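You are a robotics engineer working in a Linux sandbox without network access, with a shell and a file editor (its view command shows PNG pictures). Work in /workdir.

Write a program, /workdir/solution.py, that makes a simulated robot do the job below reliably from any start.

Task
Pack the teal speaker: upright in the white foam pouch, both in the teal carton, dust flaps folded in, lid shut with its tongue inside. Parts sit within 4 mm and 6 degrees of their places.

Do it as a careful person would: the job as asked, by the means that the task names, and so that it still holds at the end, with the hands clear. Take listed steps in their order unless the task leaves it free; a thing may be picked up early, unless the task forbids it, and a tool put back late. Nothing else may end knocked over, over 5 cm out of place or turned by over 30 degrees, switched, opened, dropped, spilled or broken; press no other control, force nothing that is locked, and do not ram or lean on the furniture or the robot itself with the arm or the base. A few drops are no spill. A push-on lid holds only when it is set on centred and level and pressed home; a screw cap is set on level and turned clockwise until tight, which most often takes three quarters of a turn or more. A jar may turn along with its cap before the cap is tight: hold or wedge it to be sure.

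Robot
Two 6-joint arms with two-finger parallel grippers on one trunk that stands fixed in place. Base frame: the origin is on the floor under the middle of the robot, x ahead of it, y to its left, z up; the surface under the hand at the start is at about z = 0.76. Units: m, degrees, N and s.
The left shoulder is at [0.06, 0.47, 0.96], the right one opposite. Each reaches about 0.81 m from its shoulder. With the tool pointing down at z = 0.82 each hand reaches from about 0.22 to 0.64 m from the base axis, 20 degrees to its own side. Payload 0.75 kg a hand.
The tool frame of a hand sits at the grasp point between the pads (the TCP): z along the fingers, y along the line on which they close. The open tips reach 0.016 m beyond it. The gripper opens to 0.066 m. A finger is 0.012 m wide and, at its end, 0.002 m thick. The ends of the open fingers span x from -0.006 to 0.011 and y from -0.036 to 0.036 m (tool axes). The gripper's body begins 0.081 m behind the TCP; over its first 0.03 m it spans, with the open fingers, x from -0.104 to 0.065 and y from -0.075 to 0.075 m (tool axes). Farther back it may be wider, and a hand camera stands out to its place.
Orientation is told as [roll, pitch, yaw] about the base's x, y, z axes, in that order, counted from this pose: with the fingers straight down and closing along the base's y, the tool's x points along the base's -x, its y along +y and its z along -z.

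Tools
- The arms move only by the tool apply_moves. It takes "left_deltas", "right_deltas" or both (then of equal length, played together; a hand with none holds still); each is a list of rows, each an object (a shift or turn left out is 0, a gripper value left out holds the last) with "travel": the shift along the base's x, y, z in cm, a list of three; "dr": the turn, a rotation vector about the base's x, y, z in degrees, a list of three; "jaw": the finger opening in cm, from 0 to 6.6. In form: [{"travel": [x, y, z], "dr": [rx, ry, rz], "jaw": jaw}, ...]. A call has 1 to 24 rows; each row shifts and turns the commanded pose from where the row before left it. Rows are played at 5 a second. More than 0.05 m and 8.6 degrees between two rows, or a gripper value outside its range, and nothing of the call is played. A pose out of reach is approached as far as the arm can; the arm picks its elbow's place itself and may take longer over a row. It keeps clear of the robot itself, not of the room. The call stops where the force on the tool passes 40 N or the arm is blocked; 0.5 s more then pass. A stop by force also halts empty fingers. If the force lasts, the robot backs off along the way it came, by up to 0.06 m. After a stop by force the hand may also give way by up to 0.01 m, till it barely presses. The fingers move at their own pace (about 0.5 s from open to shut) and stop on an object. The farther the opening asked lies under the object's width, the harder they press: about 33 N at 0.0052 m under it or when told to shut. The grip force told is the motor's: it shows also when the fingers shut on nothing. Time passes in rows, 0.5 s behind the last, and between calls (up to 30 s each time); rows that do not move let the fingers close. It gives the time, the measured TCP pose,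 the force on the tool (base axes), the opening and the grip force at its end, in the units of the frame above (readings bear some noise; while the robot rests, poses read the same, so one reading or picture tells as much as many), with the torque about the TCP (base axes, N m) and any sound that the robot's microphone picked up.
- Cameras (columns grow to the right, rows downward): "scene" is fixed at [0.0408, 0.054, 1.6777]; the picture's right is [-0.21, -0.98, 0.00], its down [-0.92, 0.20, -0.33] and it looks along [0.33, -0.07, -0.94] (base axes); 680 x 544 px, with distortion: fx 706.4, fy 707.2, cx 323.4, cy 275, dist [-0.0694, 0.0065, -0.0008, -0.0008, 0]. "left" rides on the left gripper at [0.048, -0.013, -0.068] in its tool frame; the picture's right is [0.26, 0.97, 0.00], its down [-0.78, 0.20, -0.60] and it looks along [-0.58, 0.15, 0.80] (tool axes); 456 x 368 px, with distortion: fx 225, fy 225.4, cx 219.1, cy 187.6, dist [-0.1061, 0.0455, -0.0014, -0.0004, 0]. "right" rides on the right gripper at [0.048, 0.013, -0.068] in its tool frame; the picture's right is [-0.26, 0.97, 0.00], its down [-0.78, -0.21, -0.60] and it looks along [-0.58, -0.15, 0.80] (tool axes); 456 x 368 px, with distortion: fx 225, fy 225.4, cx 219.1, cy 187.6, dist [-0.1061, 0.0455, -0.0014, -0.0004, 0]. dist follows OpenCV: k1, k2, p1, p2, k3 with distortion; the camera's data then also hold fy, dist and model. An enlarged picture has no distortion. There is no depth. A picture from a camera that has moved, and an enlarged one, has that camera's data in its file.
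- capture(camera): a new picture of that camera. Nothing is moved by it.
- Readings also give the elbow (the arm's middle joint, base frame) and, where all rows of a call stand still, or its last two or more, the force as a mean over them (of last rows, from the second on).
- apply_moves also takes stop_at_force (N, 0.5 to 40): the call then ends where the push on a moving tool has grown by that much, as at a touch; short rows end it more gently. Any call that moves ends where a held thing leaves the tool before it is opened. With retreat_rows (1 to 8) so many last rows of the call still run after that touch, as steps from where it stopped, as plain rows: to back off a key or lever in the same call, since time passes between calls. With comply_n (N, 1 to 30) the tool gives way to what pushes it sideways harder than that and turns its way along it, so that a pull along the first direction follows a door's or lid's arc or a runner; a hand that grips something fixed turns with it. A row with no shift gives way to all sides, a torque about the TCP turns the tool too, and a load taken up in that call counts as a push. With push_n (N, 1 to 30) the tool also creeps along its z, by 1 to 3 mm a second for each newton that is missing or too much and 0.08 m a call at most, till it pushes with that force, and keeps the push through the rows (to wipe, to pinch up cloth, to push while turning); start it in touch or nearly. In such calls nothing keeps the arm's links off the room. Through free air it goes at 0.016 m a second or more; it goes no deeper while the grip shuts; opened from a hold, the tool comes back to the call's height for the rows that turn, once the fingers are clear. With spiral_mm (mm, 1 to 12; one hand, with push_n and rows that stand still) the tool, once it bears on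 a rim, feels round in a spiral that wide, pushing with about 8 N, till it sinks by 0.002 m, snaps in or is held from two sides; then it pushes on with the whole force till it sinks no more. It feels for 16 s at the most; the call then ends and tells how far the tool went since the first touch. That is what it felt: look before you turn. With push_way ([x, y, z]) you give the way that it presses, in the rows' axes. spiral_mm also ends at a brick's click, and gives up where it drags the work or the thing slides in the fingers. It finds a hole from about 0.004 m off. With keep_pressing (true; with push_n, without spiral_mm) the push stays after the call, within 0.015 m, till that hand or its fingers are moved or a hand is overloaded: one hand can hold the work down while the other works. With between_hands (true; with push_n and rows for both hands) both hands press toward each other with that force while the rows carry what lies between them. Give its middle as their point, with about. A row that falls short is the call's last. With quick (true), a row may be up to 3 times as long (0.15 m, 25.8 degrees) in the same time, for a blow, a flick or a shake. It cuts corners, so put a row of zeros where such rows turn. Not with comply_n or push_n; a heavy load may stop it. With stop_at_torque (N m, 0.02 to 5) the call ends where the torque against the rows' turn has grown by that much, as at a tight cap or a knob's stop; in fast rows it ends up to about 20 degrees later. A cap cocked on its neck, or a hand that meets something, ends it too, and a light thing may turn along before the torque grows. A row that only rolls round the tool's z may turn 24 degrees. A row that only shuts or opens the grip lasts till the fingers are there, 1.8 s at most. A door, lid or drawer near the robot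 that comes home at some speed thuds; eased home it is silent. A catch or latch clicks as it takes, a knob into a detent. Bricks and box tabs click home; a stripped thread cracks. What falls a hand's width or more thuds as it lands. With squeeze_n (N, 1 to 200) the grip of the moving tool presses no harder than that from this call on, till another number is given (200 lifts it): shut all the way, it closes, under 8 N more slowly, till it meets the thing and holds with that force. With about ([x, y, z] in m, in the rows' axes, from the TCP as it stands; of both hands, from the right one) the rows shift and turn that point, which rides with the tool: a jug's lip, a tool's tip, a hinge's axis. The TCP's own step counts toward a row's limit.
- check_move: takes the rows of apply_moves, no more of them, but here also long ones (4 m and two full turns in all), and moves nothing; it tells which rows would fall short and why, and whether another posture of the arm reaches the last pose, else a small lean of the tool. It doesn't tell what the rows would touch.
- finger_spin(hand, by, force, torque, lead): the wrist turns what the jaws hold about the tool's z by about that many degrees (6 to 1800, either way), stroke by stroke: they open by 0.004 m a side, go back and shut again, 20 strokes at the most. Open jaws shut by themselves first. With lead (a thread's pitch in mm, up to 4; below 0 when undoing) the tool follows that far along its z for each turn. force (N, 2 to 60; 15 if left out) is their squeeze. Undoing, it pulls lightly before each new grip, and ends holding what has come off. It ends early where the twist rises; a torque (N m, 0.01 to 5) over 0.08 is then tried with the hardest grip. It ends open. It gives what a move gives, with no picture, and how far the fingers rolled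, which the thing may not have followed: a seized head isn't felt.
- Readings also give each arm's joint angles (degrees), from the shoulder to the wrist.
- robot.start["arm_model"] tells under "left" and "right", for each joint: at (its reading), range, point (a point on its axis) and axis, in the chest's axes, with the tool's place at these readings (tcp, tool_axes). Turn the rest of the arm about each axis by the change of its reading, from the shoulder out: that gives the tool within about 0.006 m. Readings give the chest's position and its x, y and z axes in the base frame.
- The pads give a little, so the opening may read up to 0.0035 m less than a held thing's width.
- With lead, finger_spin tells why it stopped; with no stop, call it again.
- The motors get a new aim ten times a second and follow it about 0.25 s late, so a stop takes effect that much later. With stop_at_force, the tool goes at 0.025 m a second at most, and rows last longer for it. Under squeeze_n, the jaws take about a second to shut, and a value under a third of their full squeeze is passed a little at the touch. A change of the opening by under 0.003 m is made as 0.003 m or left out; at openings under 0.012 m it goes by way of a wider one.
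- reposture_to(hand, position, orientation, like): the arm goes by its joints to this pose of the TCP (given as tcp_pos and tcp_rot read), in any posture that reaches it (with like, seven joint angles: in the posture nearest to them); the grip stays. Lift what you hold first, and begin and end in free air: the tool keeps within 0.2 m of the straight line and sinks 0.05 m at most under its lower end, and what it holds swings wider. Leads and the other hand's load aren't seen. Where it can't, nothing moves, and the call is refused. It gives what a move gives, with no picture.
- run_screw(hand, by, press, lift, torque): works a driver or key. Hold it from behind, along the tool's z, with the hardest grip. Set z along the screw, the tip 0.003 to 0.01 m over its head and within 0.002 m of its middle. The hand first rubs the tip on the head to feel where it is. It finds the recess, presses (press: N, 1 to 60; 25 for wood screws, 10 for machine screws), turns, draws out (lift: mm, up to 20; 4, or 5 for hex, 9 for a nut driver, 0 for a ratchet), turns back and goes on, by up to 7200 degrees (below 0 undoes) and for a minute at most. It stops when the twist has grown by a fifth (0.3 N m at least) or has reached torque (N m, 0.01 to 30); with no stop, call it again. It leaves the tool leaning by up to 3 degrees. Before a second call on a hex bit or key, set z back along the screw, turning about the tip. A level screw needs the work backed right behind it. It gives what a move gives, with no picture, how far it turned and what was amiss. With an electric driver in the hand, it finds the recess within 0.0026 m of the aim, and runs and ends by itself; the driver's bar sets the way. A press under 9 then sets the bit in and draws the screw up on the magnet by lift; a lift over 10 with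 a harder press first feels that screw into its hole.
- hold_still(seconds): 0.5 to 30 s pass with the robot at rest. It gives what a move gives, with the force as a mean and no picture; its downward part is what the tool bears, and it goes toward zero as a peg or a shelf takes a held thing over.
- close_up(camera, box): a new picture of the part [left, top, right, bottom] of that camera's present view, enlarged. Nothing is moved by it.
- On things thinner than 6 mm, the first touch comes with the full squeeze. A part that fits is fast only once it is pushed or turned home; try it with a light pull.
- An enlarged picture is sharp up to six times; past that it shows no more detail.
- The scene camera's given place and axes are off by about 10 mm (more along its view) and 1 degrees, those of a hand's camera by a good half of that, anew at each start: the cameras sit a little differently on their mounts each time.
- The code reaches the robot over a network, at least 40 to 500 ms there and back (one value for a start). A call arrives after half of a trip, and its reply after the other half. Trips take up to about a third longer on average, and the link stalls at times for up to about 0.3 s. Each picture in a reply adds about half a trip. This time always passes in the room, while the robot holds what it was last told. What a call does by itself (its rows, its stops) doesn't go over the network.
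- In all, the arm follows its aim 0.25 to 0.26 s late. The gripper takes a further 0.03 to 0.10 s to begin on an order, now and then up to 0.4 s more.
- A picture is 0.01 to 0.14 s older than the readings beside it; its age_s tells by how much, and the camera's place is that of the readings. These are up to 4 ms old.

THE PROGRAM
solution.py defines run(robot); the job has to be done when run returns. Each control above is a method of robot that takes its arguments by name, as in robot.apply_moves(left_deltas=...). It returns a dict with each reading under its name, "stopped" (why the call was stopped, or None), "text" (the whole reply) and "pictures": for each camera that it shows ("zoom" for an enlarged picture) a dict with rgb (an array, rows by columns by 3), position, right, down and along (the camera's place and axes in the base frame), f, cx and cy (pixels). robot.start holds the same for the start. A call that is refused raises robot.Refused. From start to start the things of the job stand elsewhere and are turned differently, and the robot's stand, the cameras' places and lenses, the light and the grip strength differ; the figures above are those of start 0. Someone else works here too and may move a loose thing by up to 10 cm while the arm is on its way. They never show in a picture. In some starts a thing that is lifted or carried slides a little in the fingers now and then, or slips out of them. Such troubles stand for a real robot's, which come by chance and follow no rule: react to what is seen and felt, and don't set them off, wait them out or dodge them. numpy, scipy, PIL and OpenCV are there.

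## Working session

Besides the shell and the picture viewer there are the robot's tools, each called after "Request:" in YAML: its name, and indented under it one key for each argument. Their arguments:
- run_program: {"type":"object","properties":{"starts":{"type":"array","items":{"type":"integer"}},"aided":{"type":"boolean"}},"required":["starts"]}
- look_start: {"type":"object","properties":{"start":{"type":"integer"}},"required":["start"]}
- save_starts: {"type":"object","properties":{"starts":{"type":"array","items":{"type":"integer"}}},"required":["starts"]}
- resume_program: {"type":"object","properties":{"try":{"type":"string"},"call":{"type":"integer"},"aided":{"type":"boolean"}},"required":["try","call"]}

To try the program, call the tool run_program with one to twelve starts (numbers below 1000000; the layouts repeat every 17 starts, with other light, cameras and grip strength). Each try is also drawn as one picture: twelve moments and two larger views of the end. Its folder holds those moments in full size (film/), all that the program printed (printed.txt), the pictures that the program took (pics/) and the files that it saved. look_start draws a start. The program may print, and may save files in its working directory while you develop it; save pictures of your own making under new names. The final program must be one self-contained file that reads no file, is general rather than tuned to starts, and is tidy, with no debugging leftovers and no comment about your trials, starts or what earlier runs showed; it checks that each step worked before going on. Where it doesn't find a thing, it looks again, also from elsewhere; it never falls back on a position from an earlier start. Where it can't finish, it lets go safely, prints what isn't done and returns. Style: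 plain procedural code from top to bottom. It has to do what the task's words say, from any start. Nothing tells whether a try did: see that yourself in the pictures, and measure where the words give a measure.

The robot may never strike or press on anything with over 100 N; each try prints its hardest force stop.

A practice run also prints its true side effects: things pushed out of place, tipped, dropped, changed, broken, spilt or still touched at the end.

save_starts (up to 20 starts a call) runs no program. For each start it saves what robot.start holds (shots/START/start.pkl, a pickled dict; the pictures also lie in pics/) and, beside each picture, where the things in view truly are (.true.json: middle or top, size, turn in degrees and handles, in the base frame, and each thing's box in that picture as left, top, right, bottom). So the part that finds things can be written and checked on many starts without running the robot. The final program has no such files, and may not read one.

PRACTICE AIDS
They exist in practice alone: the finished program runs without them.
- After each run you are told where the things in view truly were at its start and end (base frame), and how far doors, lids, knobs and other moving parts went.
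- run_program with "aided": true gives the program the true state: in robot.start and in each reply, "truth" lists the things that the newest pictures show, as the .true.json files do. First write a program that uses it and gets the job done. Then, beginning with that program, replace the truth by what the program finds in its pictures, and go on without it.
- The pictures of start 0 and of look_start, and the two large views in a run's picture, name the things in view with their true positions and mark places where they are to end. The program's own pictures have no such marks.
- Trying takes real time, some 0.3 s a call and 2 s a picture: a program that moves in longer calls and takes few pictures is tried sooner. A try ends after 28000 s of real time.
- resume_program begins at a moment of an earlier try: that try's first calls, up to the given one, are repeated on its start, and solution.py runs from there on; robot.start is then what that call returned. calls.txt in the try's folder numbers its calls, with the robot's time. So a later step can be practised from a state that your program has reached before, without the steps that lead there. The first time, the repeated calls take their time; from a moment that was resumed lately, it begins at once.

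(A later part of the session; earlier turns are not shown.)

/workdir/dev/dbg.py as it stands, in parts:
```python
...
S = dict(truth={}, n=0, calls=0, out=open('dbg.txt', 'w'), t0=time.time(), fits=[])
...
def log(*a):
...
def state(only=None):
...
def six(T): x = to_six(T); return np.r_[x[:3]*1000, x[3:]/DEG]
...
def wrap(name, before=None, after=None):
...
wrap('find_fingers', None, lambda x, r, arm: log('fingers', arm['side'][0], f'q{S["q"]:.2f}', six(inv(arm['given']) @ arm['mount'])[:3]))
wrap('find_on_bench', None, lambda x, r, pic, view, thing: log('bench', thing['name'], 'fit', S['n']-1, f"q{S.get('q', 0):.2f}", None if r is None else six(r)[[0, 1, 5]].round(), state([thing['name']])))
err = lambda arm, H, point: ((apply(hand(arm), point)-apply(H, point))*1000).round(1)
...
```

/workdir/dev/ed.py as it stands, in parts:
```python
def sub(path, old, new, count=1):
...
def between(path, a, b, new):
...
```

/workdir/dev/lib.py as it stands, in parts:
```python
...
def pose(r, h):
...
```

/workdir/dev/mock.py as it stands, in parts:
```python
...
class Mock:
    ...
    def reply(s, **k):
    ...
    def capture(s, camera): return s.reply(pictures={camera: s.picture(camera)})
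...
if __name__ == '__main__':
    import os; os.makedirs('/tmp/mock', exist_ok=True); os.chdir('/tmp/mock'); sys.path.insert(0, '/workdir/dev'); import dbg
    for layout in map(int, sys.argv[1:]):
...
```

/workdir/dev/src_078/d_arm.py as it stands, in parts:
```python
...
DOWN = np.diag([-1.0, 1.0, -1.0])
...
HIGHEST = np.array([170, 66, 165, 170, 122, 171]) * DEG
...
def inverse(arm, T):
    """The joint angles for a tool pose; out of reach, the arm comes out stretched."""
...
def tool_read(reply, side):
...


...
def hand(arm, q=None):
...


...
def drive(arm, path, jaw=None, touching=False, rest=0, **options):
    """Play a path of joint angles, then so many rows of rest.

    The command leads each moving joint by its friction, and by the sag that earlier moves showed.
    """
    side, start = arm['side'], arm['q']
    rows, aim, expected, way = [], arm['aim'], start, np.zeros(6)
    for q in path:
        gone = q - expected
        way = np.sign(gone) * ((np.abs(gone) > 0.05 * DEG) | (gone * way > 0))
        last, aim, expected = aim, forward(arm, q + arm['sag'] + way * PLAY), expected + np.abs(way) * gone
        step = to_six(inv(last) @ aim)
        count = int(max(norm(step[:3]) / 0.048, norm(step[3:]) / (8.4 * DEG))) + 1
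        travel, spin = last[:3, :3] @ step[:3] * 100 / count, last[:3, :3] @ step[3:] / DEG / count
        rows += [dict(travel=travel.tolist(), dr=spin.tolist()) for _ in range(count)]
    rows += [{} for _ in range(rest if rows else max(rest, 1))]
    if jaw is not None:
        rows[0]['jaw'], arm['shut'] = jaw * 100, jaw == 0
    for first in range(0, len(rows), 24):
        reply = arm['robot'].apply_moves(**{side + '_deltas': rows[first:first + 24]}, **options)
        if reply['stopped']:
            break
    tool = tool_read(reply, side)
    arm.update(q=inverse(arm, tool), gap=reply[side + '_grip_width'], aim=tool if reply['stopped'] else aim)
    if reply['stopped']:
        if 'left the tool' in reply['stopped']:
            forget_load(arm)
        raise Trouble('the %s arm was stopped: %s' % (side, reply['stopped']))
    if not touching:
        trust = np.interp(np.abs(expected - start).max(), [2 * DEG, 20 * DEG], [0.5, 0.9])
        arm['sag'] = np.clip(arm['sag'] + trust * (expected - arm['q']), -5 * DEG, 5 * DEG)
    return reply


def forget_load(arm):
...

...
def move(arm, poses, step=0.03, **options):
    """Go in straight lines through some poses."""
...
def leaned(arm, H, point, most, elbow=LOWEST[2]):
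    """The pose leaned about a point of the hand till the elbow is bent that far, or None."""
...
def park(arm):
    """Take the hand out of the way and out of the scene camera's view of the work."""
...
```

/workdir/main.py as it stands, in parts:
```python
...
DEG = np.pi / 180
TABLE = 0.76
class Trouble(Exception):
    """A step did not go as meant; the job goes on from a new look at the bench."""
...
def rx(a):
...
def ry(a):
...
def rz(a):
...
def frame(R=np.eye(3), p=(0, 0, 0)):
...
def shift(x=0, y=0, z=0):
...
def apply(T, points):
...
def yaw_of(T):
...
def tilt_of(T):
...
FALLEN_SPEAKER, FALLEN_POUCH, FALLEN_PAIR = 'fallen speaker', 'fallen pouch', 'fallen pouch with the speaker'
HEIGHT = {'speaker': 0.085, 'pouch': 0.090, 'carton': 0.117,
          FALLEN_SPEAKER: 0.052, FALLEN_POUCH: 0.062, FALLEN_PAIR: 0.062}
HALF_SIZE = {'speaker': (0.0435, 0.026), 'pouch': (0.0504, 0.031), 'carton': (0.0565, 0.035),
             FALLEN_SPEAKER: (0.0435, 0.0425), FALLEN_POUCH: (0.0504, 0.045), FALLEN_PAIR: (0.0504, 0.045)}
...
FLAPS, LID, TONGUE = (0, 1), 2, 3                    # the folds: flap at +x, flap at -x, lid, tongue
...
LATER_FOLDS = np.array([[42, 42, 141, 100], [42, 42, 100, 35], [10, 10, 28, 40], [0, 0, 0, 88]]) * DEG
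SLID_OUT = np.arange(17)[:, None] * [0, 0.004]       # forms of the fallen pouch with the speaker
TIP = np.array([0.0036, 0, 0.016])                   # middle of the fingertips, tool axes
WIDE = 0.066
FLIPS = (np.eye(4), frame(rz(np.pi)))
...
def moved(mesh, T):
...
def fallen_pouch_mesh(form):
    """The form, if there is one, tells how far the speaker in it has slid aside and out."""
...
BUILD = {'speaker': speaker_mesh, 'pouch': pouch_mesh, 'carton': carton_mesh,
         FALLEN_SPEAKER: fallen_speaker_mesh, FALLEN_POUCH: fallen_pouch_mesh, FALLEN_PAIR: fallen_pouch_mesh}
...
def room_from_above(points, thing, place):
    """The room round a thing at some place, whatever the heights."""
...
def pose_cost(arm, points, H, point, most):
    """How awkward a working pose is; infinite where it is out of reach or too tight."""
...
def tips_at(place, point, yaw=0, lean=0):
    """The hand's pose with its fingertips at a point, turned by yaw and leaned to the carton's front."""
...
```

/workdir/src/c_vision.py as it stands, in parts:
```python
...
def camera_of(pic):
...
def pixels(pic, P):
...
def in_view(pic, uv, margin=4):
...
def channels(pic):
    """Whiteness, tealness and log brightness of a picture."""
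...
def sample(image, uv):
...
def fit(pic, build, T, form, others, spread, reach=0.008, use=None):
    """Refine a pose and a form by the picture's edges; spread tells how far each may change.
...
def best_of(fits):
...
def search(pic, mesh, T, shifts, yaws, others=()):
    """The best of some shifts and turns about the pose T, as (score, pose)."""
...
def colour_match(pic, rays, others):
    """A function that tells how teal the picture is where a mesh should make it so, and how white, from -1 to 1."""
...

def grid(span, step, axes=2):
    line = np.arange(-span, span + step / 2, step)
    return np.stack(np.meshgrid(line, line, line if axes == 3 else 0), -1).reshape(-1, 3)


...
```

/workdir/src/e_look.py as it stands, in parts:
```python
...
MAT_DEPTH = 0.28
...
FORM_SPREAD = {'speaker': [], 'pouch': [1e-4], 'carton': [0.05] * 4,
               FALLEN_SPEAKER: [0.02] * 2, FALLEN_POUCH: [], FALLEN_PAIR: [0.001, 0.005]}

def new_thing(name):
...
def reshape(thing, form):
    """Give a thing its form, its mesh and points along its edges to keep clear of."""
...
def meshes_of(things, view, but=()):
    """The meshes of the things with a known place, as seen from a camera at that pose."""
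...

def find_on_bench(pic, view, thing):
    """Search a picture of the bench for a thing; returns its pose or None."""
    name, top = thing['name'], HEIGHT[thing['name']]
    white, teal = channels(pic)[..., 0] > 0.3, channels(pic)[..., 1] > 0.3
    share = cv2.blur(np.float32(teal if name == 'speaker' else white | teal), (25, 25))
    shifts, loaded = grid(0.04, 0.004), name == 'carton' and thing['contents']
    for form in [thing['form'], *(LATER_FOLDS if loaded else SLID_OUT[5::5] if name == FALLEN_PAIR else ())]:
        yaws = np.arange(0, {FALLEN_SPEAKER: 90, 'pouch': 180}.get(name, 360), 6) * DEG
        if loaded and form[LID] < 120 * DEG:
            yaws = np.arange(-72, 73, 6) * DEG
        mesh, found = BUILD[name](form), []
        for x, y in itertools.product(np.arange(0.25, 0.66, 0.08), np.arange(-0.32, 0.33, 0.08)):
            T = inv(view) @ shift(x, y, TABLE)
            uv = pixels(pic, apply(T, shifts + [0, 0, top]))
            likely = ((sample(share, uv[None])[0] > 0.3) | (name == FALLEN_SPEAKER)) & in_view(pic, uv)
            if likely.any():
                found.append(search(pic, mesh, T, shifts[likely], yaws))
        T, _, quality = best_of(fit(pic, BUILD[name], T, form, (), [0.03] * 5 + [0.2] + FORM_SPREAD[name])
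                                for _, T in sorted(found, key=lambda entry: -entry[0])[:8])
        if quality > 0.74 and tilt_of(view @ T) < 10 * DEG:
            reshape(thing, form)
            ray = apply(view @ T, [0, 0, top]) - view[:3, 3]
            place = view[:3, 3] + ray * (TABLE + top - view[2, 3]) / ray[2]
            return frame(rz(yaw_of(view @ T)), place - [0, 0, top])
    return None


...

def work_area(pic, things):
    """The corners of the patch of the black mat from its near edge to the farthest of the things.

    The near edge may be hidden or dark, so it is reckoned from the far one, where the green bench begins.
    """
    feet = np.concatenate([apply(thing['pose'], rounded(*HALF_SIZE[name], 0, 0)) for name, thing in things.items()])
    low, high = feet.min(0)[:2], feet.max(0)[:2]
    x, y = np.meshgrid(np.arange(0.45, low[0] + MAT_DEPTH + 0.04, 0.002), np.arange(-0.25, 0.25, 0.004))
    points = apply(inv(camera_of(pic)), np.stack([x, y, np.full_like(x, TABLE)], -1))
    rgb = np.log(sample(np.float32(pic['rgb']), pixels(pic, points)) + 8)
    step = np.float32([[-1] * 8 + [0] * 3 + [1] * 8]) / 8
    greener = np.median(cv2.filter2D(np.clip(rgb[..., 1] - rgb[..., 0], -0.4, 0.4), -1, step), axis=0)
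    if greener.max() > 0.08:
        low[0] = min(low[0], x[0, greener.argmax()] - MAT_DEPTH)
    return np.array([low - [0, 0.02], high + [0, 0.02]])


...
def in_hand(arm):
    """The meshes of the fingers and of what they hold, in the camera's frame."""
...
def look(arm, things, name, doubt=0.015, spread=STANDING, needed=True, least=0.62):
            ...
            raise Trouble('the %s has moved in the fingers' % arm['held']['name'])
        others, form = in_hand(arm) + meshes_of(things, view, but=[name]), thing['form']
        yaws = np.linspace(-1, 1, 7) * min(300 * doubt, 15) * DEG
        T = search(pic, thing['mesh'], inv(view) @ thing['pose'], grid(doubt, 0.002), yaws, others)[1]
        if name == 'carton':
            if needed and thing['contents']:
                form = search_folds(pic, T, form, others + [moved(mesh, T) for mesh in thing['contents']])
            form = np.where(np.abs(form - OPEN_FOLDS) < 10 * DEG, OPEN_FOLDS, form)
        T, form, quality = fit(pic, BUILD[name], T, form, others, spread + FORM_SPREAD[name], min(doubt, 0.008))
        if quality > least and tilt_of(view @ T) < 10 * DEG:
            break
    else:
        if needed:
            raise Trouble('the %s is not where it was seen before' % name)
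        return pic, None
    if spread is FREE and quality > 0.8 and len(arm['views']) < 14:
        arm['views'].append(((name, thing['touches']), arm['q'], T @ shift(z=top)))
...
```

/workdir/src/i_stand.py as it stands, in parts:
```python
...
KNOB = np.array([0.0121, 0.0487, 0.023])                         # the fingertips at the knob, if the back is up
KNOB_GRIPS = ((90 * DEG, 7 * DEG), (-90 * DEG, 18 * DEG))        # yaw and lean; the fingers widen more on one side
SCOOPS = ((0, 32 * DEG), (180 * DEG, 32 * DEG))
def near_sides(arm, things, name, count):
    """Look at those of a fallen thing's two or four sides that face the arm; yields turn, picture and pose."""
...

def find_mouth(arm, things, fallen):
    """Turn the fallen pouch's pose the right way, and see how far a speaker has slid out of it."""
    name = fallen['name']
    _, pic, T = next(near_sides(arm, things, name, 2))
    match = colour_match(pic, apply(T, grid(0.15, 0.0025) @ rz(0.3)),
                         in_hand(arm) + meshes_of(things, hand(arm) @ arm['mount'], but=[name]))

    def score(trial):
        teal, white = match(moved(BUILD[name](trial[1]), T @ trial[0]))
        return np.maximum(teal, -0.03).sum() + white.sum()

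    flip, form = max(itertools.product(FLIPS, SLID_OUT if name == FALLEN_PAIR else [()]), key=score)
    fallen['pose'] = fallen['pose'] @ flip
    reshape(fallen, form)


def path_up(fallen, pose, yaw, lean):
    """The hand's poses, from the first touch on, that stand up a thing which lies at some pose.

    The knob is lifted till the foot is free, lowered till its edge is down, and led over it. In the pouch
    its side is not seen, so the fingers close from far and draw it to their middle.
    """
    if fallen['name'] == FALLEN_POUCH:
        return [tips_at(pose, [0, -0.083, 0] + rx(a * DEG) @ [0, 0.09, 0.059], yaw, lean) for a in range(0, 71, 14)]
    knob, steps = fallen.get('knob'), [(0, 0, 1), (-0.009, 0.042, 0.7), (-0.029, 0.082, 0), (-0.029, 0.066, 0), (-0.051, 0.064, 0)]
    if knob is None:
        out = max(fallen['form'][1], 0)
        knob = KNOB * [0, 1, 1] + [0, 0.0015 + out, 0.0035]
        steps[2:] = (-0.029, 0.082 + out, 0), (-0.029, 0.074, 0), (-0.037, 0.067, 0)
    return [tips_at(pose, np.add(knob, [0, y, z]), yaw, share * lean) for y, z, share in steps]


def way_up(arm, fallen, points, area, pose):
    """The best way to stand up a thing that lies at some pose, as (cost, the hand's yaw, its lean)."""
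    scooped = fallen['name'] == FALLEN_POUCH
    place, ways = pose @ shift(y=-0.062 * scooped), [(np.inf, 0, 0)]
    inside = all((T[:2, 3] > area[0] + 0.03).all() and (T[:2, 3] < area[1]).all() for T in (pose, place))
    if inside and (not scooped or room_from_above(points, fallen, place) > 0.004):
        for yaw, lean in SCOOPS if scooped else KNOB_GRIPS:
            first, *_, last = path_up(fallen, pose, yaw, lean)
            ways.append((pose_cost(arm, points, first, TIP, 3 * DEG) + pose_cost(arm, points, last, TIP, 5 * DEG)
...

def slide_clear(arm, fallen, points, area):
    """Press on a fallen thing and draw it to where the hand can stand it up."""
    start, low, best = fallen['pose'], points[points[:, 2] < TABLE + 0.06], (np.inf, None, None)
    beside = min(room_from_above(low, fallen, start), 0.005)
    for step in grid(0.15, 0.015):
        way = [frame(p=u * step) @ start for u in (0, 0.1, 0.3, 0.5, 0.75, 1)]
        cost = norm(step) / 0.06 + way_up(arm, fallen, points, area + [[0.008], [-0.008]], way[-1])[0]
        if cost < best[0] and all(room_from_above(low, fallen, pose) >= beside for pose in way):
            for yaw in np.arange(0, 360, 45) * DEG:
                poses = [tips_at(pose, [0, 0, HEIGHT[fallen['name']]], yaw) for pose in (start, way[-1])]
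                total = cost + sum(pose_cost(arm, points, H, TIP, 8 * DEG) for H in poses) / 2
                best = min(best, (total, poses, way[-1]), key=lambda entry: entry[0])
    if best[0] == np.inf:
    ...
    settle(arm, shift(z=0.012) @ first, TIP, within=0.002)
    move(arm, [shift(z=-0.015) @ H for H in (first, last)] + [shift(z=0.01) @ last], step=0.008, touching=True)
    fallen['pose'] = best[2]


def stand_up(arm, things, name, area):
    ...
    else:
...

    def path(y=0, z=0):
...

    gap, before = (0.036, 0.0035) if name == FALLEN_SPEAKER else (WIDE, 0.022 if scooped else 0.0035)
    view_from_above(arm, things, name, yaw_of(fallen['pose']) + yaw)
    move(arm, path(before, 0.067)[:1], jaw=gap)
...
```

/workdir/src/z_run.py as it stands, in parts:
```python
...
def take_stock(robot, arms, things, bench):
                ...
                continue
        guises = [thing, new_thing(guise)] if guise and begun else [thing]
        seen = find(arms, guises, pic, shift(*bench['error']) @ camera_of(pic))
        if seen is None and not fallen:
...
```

View /tmp/m.png

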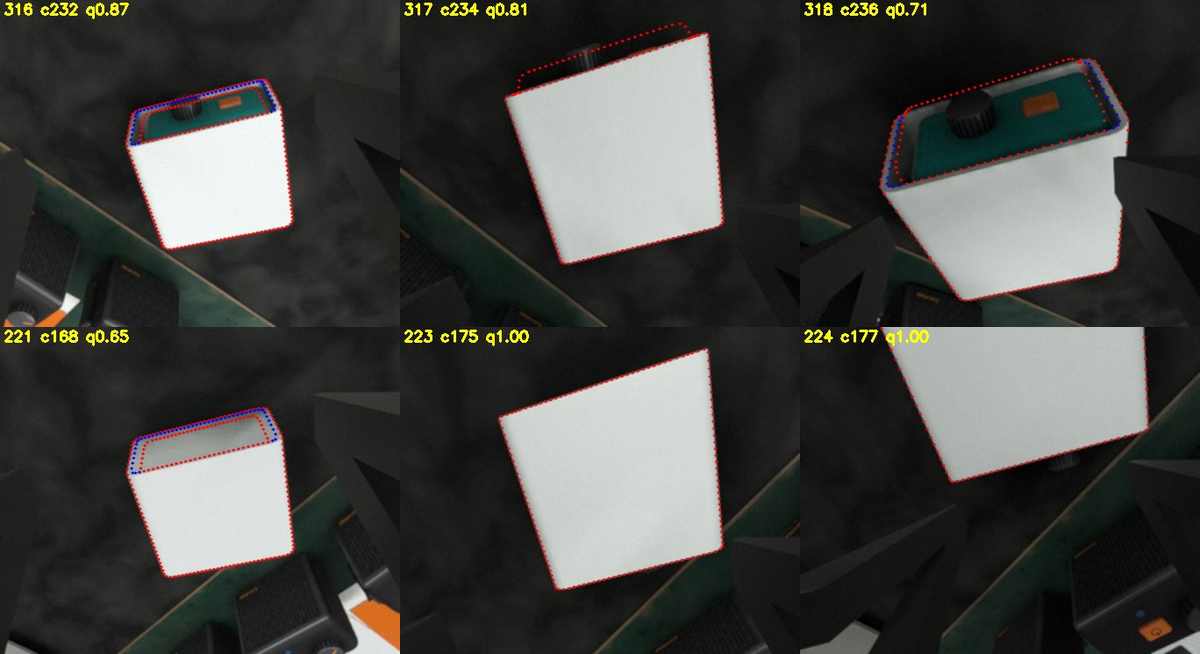

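```bash
cd /workdir; python3 - <<'E'
import sys; sys.path.insert(0,'/workdir/dev')
from ed import *
# arms: rows that fall short
sub('d_arm.py', "    for q in path:\n        gone = q - expected", "    for q in np.minimum(np.reshape(path, (-1, 6)), HIGHEST + 2 * DEG):\n        gone = q - expected")
between('d_arm.py', "        if reply['stopped']:\n            break", "    if not touching:", '''        stopped = reply['stopped'] or 'a pose was out of reach' * ('out of reach' in reply['text'])
        if stopped:
            break
    tool = tool_read(reply, side)
    arm.update(q=inverse(arm, tool), gap=reply[side + '_grip_width'], aim=tool if stopped else aim)
    if stopped:
        if 'left the tool' in stopped:
            forget_load(arm)
        raise Trouble('the %s arm was stopped: %s' % (side, stopped))
''')
sub('c_vision.py', "def grid(", '''def search_slide(pic, T, others):
    """How far the speaker has slid out of the fallen pouch: the least form that covers its teal, and how much."""
    match = colour_match(pic, apply(T, grid(0.15, 0.0025) @ rz(0.3)), others)
    scores = [np.maximum(match(moved(fallen_pouch_mesh(form), T))[0], -0.05).sum() for form in SLID_OUT]
    return SLID_OUT[np.argmax(scores)], max(scores)


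def grid(''')
between('e_look.py', "def find_on_bench(", "def work_area", '''def find_on_bench(pic, view, thing, far):
    """Search a picture of the bench, so far ahead, for a thing; returns pose, form and quality, or None."""
    name, top = thing['name'], HEIGHT[thing['name']]
    white, teal = channels(pic)[..., 0] > 0.3, channels(pic)[..., 1] > 0.3
    share = cv2.blur(np.float32(teal if name == 'speaker' else white | teal), (25, 25))
    shifts, loaded = grid(0.04, 0.004), name == 'carton' and thing['contents']
    for form in [thing['form'], *(LATER_FOLDS if loaded else SLID_OUT[6::6] if name == FALLEN_PAIR else ())]:
        yaws = np.arange(0, {FALLEN_SPEAKER: 90, 'pouch': 180}.get(name, 360), 6) * DEG
        if loaded and form[LID] < 120 * DEG:
            yaws = np.arange(-72, 73, 6) * DEG
        mesh, found = BUILD[name](form), []
        for x, y in itertools.product(np.arange(0.25, far, 0.08), np.arange(-0.32, 0.33, 0.08)):
            T = inv(view) @ shift(x, y, TABLE)
            uv = pixels(pic, apply(T, shifts + [0, 0, top]))
            likely = ((sample(share, uv[None])[0] > 0.3) | (name == FALLEN_SPEAKER)) & in_view(pic, uv)
            if likely.any():
                found.append(search(pic, mesh, T, shifts[likely], yaws))
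        T, _, quality = best_of(fit(pic, BUILD[name], T, form, (), [0.03] * 5 + [0.2] + FORM_SPREAD[name])
                                for _, T in sorted(found, key=lambda entry: -entry[0])[:8])
        if quality > 0.74 and tilt_of(view @ T) < 10 * DEG:
            ray = apply(view @ T, [0, 0, top]) - view[:3, 3]
            place = view[:3, 3] + ray * (TABLE + top - view[2, 3]) / ray[2]
            return frame(rz(yaw_of(view @ T)), place - [0, 0, top]), form, quality
    return None


def find(arms, guises, pic, bench):
    """Search a picture of the scene, then the bench with the hands' cameras, for a thing standing or fallen.

    Returns the guise that fits best, with its pose noted, or None.
    """
    far = 0.66 if bench['area'] is None else bench['area'][0, 0] + MAT_DEPTH + 0.08

    def seen_in(pic, view):
        best, most = None, 0
        for thing in guises:
            found = find_on_bench(pic, view, thing, far) if most < 0.96 else None
            if found and found[2] > most:
                best, (pose, form, most) = thing, found
        if best:
            best['pose'] = pose
            reshape(best, form)
        return best

    seen = seen_in(pic, shift(*bench['error']) @ camera_of(pic))
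    for arm in arms if seen is None else ():
        park(arm)
    for arm, aside in itertools.product(arms, (0.18, 0.03)):
        R = ry(5 * DEG) @ DOWN
        H = leaned(arm, frame(R, [0.30, aside * np.sign(arm['shoulder'][1]), TABLE + 0.30]), TIP, 30 * DEG)
        if seen is None and H is not None and not arm['held']:
            move(arm, [H], step=0.045, jaw=WIDE)
            pic = arm['robot'].capture(camera=arm['side'])['pictures'][arm['side']]
            seen = seen_in(pic, hand(arm) @ arm['mount'])
            park(arm)
    return seen


''')
sub('e_look.py', "        T, form, quality = fit(pic, BUILD[name], T, form, others, spread", """        if name == FALLEN_PAIR:
            form = search_slide(pic, T, others)[0]
        T, form, quality = fit(pic, BUILD[name], T, form, others, spread""")
sub('e_look.py', "FALLEN_PAIR: [0.001, 0.005]", "FALLEN_PAIR: [0.001, 0.002]")
sub('z_run.py', """        guises = [thing, new_thing(guise)] if guise and begun else [thing]
        seen = find(arms, guises, pic, shift(*bench['error']) @ camera_of(pic))""",
"""        seen = find(arms, [thing, new_thing(guise)] if guise and begun else [thing], pic, bench)""")
between('i_stand.py', "def find_mouth(", "def slide_clear", '''def find_mouth(arm, things, fallen):
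    """Turn the fallen pouch's pose the right way. Its mouth shows teal, or else grows darker towards the top."""
    name = fallen['name']
    swing, pic, T = next(near_sides(arm, things, name, 2))
    if name == FALLEN_PAIR:
        others = in_hand(arm) + meshes_of(things, hand(arm) @ arm['mount'], but=[name])
        swing, fallen['form'], _ = best_of((flip, *search_slide(pic, T @ flip, others)) for flip in FLIPS)
    else:
        lines = np.array([[(x, -HALF_SIZE[name][1], z) for x in np.linspace(-0.03, 0.03, 20)] for z in (0.05, 0.012)])
        upper, lower = sample(channels(pic)[..., 0], pixels(pic, apply(T @ swing, lines))).mean(1)
        swing = swing @ FLIPS[int(upper < 0.85 * lower)]
    fallen['pose'] = fallen['pose'] @ swing
    reshape(fallen, fallen['form'])


def path_up(fallen, pose, yaw, lean):
    """The hand's poses, from the first touch on, that stand up a thing which lies at some pose.

    The knob is lifted till the foot is free, lowered till that is down, and led over it. In the pouch
    the knob's side is not known, so the fingers close from far and draw it to their middle.
    """
    if fallen['name'] == FALLEN_POUCH:
        start = np.array([0, -0.083, 0])
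        steps = [(*(rx(angle * DEG) @ [0, 0.09, 0.059])[1:], 1) for angle in range(0, 71, 14)] + [(-0.02, 0.16, 0.3)]
    elif fallen['name'] == FALLEN_PAIR:
        out = max(fallen['form'][1], 0)
        start = np.array([0, KNOB[1] + out, KNOB[2] + 0.003])
        steps = [(0, 0, 1), (-0.009, 0.042, 0.7), (-0.029, 0.082 + out, 0), (-0.034, 0.070, 0)]
    else:
        start = fallen['knob']
        steps = [(0, 0, 1), (-0.009, 0.042, 0.7), (-0.029, 0.082, 0), (-0.029, 0.066, 0), (-0.051, 0.064, 0)]
    return [tips_at(pose, start + [0, y, z], yaw, share * lean) for y, z, share in steps]


def way_up(arm, fallen, points, area, pose):
    """The best way to stand up a thing that lies at some pose, as (cost, the hand's yaw, its lean)."""
    scooped = fallen['name'] == FALLEN_POUCH
    place, ways = pose @ shift(y=-0.062 * scooped), [(np.inf, 0, 0)]
    inside = all((T[:2, 3] > area[0] + 0.03).all() and (T[:2, 3] < area[1]).all() for T in (pose, place))
    if inside and (not scooped or room_from_above(points, fallen, place) > 0.004):
        for yaw, lean in SCOOPS if scooped else KNOB_GRIPS:
            costs = [pose_cost(arm, points, H, TIP, 4 * DEG) for H in path_up(fallen, pose, yaw, lean)]
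            ways.append((2 * np.mean(costs) + lean / (6 * DEG), yaw, lean))
    return min(ways)


''')
sub('i_stand.py', "    move(arm, [shift(z=-0.015) @ H for H in (first, last)] + [shift(z=0.01) @ last], step=0.008, touching=True)",
"""    press = shift(z=-0.015 if fallen['name'] == FALLEN_SPEAKER else -0.024)
    move(arm, [press @ first, press @ last, shift(z=0.01) @ last], step=0.008, touching=True)""")
sub('i_stand.py', "    gap, before = (0.036, 0.0035) if name == FALLEN_SPEAKER else (WIDE, 0.022 if scooped else 0.0035)\n",
 "    gap, before = {FALLEN_SPEAKER: (0.036, 0.0035), FALLEN_PAIR: (WIDE, 0.006), FALLEN_POUCH: (WIDE, 0.022)}[name]\n")
s=open('/workdir/dev/dbg.py').read()
i=s.index("wrap('find_on_bench'"); j=s.index('\n',i)
s=s[:i]+"""wrap('find_on_bench', None, lambda x, r, pic, view, thing, far: log('bench', thing['name'], 'fit', S['n']-1, None if r is None else (six(r[0])[[0, 1, 5]].round(), round(r[2], 2)), state([thing['name']])))"""+s[j:]
open('/workdir/dev/dbg.py','w').write(s)
E
sh dev/build.sh; timeout 550 python3 dev/mock.py 3 2>&1 | tail -5; grep -n "find_on_bench\|FALLEN\b" dev/*.py | grep -v "main_0\|i_stand_roll" | head
```

```text
The pouch was last seen 0.6 mm from its place.
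The speaker was last seen 1.3 mm from its place.
The speaker is packed and the carton is shut.
3 t=286 calls=167 ['speaker falls 23 into pouch', 'pouch falls -2 into None', 'pouch falls 52 into carton'] spe [1.2, 0.5, 4.0, 0.0] pou [-0.1, -0.5, 4.0, 0.1] folds [ 0.  0.  0. 88.]
dev/dbg.py:70:wrap('find_on_bench', None, lambda x, r, pic, view, thing, far: log('bench', thing['name'], 'fit', S['n']-1, None if r is None else (six(r[0])[[0, 1, 5]].round(), round(r[2], 2)), state([thing['name']])))
dev/exp_knob.py:15:    fallen = things[FALLEN] = new_thing(FALLEN); fallen['pose'] = frame(rz(61 * DEG), [0.294, -0.044, TABLE])
dev/exp_knob.py:16:    m.view_from_above(arm, things, FALLEN, 151 * DEG, doubt=0.02)
dev/exp_knob.py:22:    m.move(arm, [at(0.052, 0.09)], jaw=0.04); m.look(arm, things, FALLEN, 0.006, needed=False); P = fallen['pose']
dev/fall_mc.py:16:    fallen = new_thing(FALLEN); points = obstacles(things); n = 0
dev/fall_mc.py:26:        fallen = dict(new_thing(FALLEN), pose=P); th = {**things, FALLEN: fallen}; arm = nearest(arms, fallen)
dev/find_test.py:13:            Q.clear(); P = m.find_on_bench(pic, camera_of(pic), things[N[t['name']]])
dev/guise_test.py:14:        Q.clear(); th=new_thing(n); T=find_on_bench(pic,camera_of(pic),th); U,_,q=max(Q,key=lambda e:e[2])
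```

```bash
cd /workdir; ls; ls dev src; wc -l src/*.py main.py
```

```text
__pycache__
dev
main.py
pics
runs
shots
solution.py
src
start0
dev:
__pycache__
ba.py
build.sh
dbg.py
drop_an.py
ed.py
exp.py
exp_077.py
exp_knob.py
exp_loop.py
f.sh
fall_mc.py
find_test.py
fing.py
fing2.py
fing3.py
form_eval.py
form_test.py
guise_test.py
i_stand_roll.py
inhand_an.py
kin.py
lib.py
lid.sh
lid_an.py
main_042.py
main_053.py
main_054.py
main_055.py
main_057.py
main_060.py
main_061.py
main_066.py
main_078.py
main_old.py
mock.py
mock_sol.py
mont.py
mv_an.py
off.py
plan_rand.py
plan_test.py
probe_an.py
rel_an.py
rim_test.py
seat_test.py
show.sh
sol_dbg.py
sol_fold1.py
sol_peek.py
src_078
src_old
sum.py
t1.py
tilt_an.py
topview.py
tuck2.py
tuck_an.py
vis.py

src:
a_base.py
b_shapes.py
c_vision.py
d_arm.py
e_look.py
f_plan.py
g_carry.py
h_fold.py
i_stand.py
z_run.py
    87 src/a_base.py
   143 src/b_shapes.py
   246 src/c_vision.py
   218 src/d_arm.py
   278 src/e_look.py
   202 src/f_plan.py
   192 src/g_carry.py
   242 src/h_fold.py
   142 src/i_stand.py
   155 src/z_run.py
  1905 main.py
  3810 total
```

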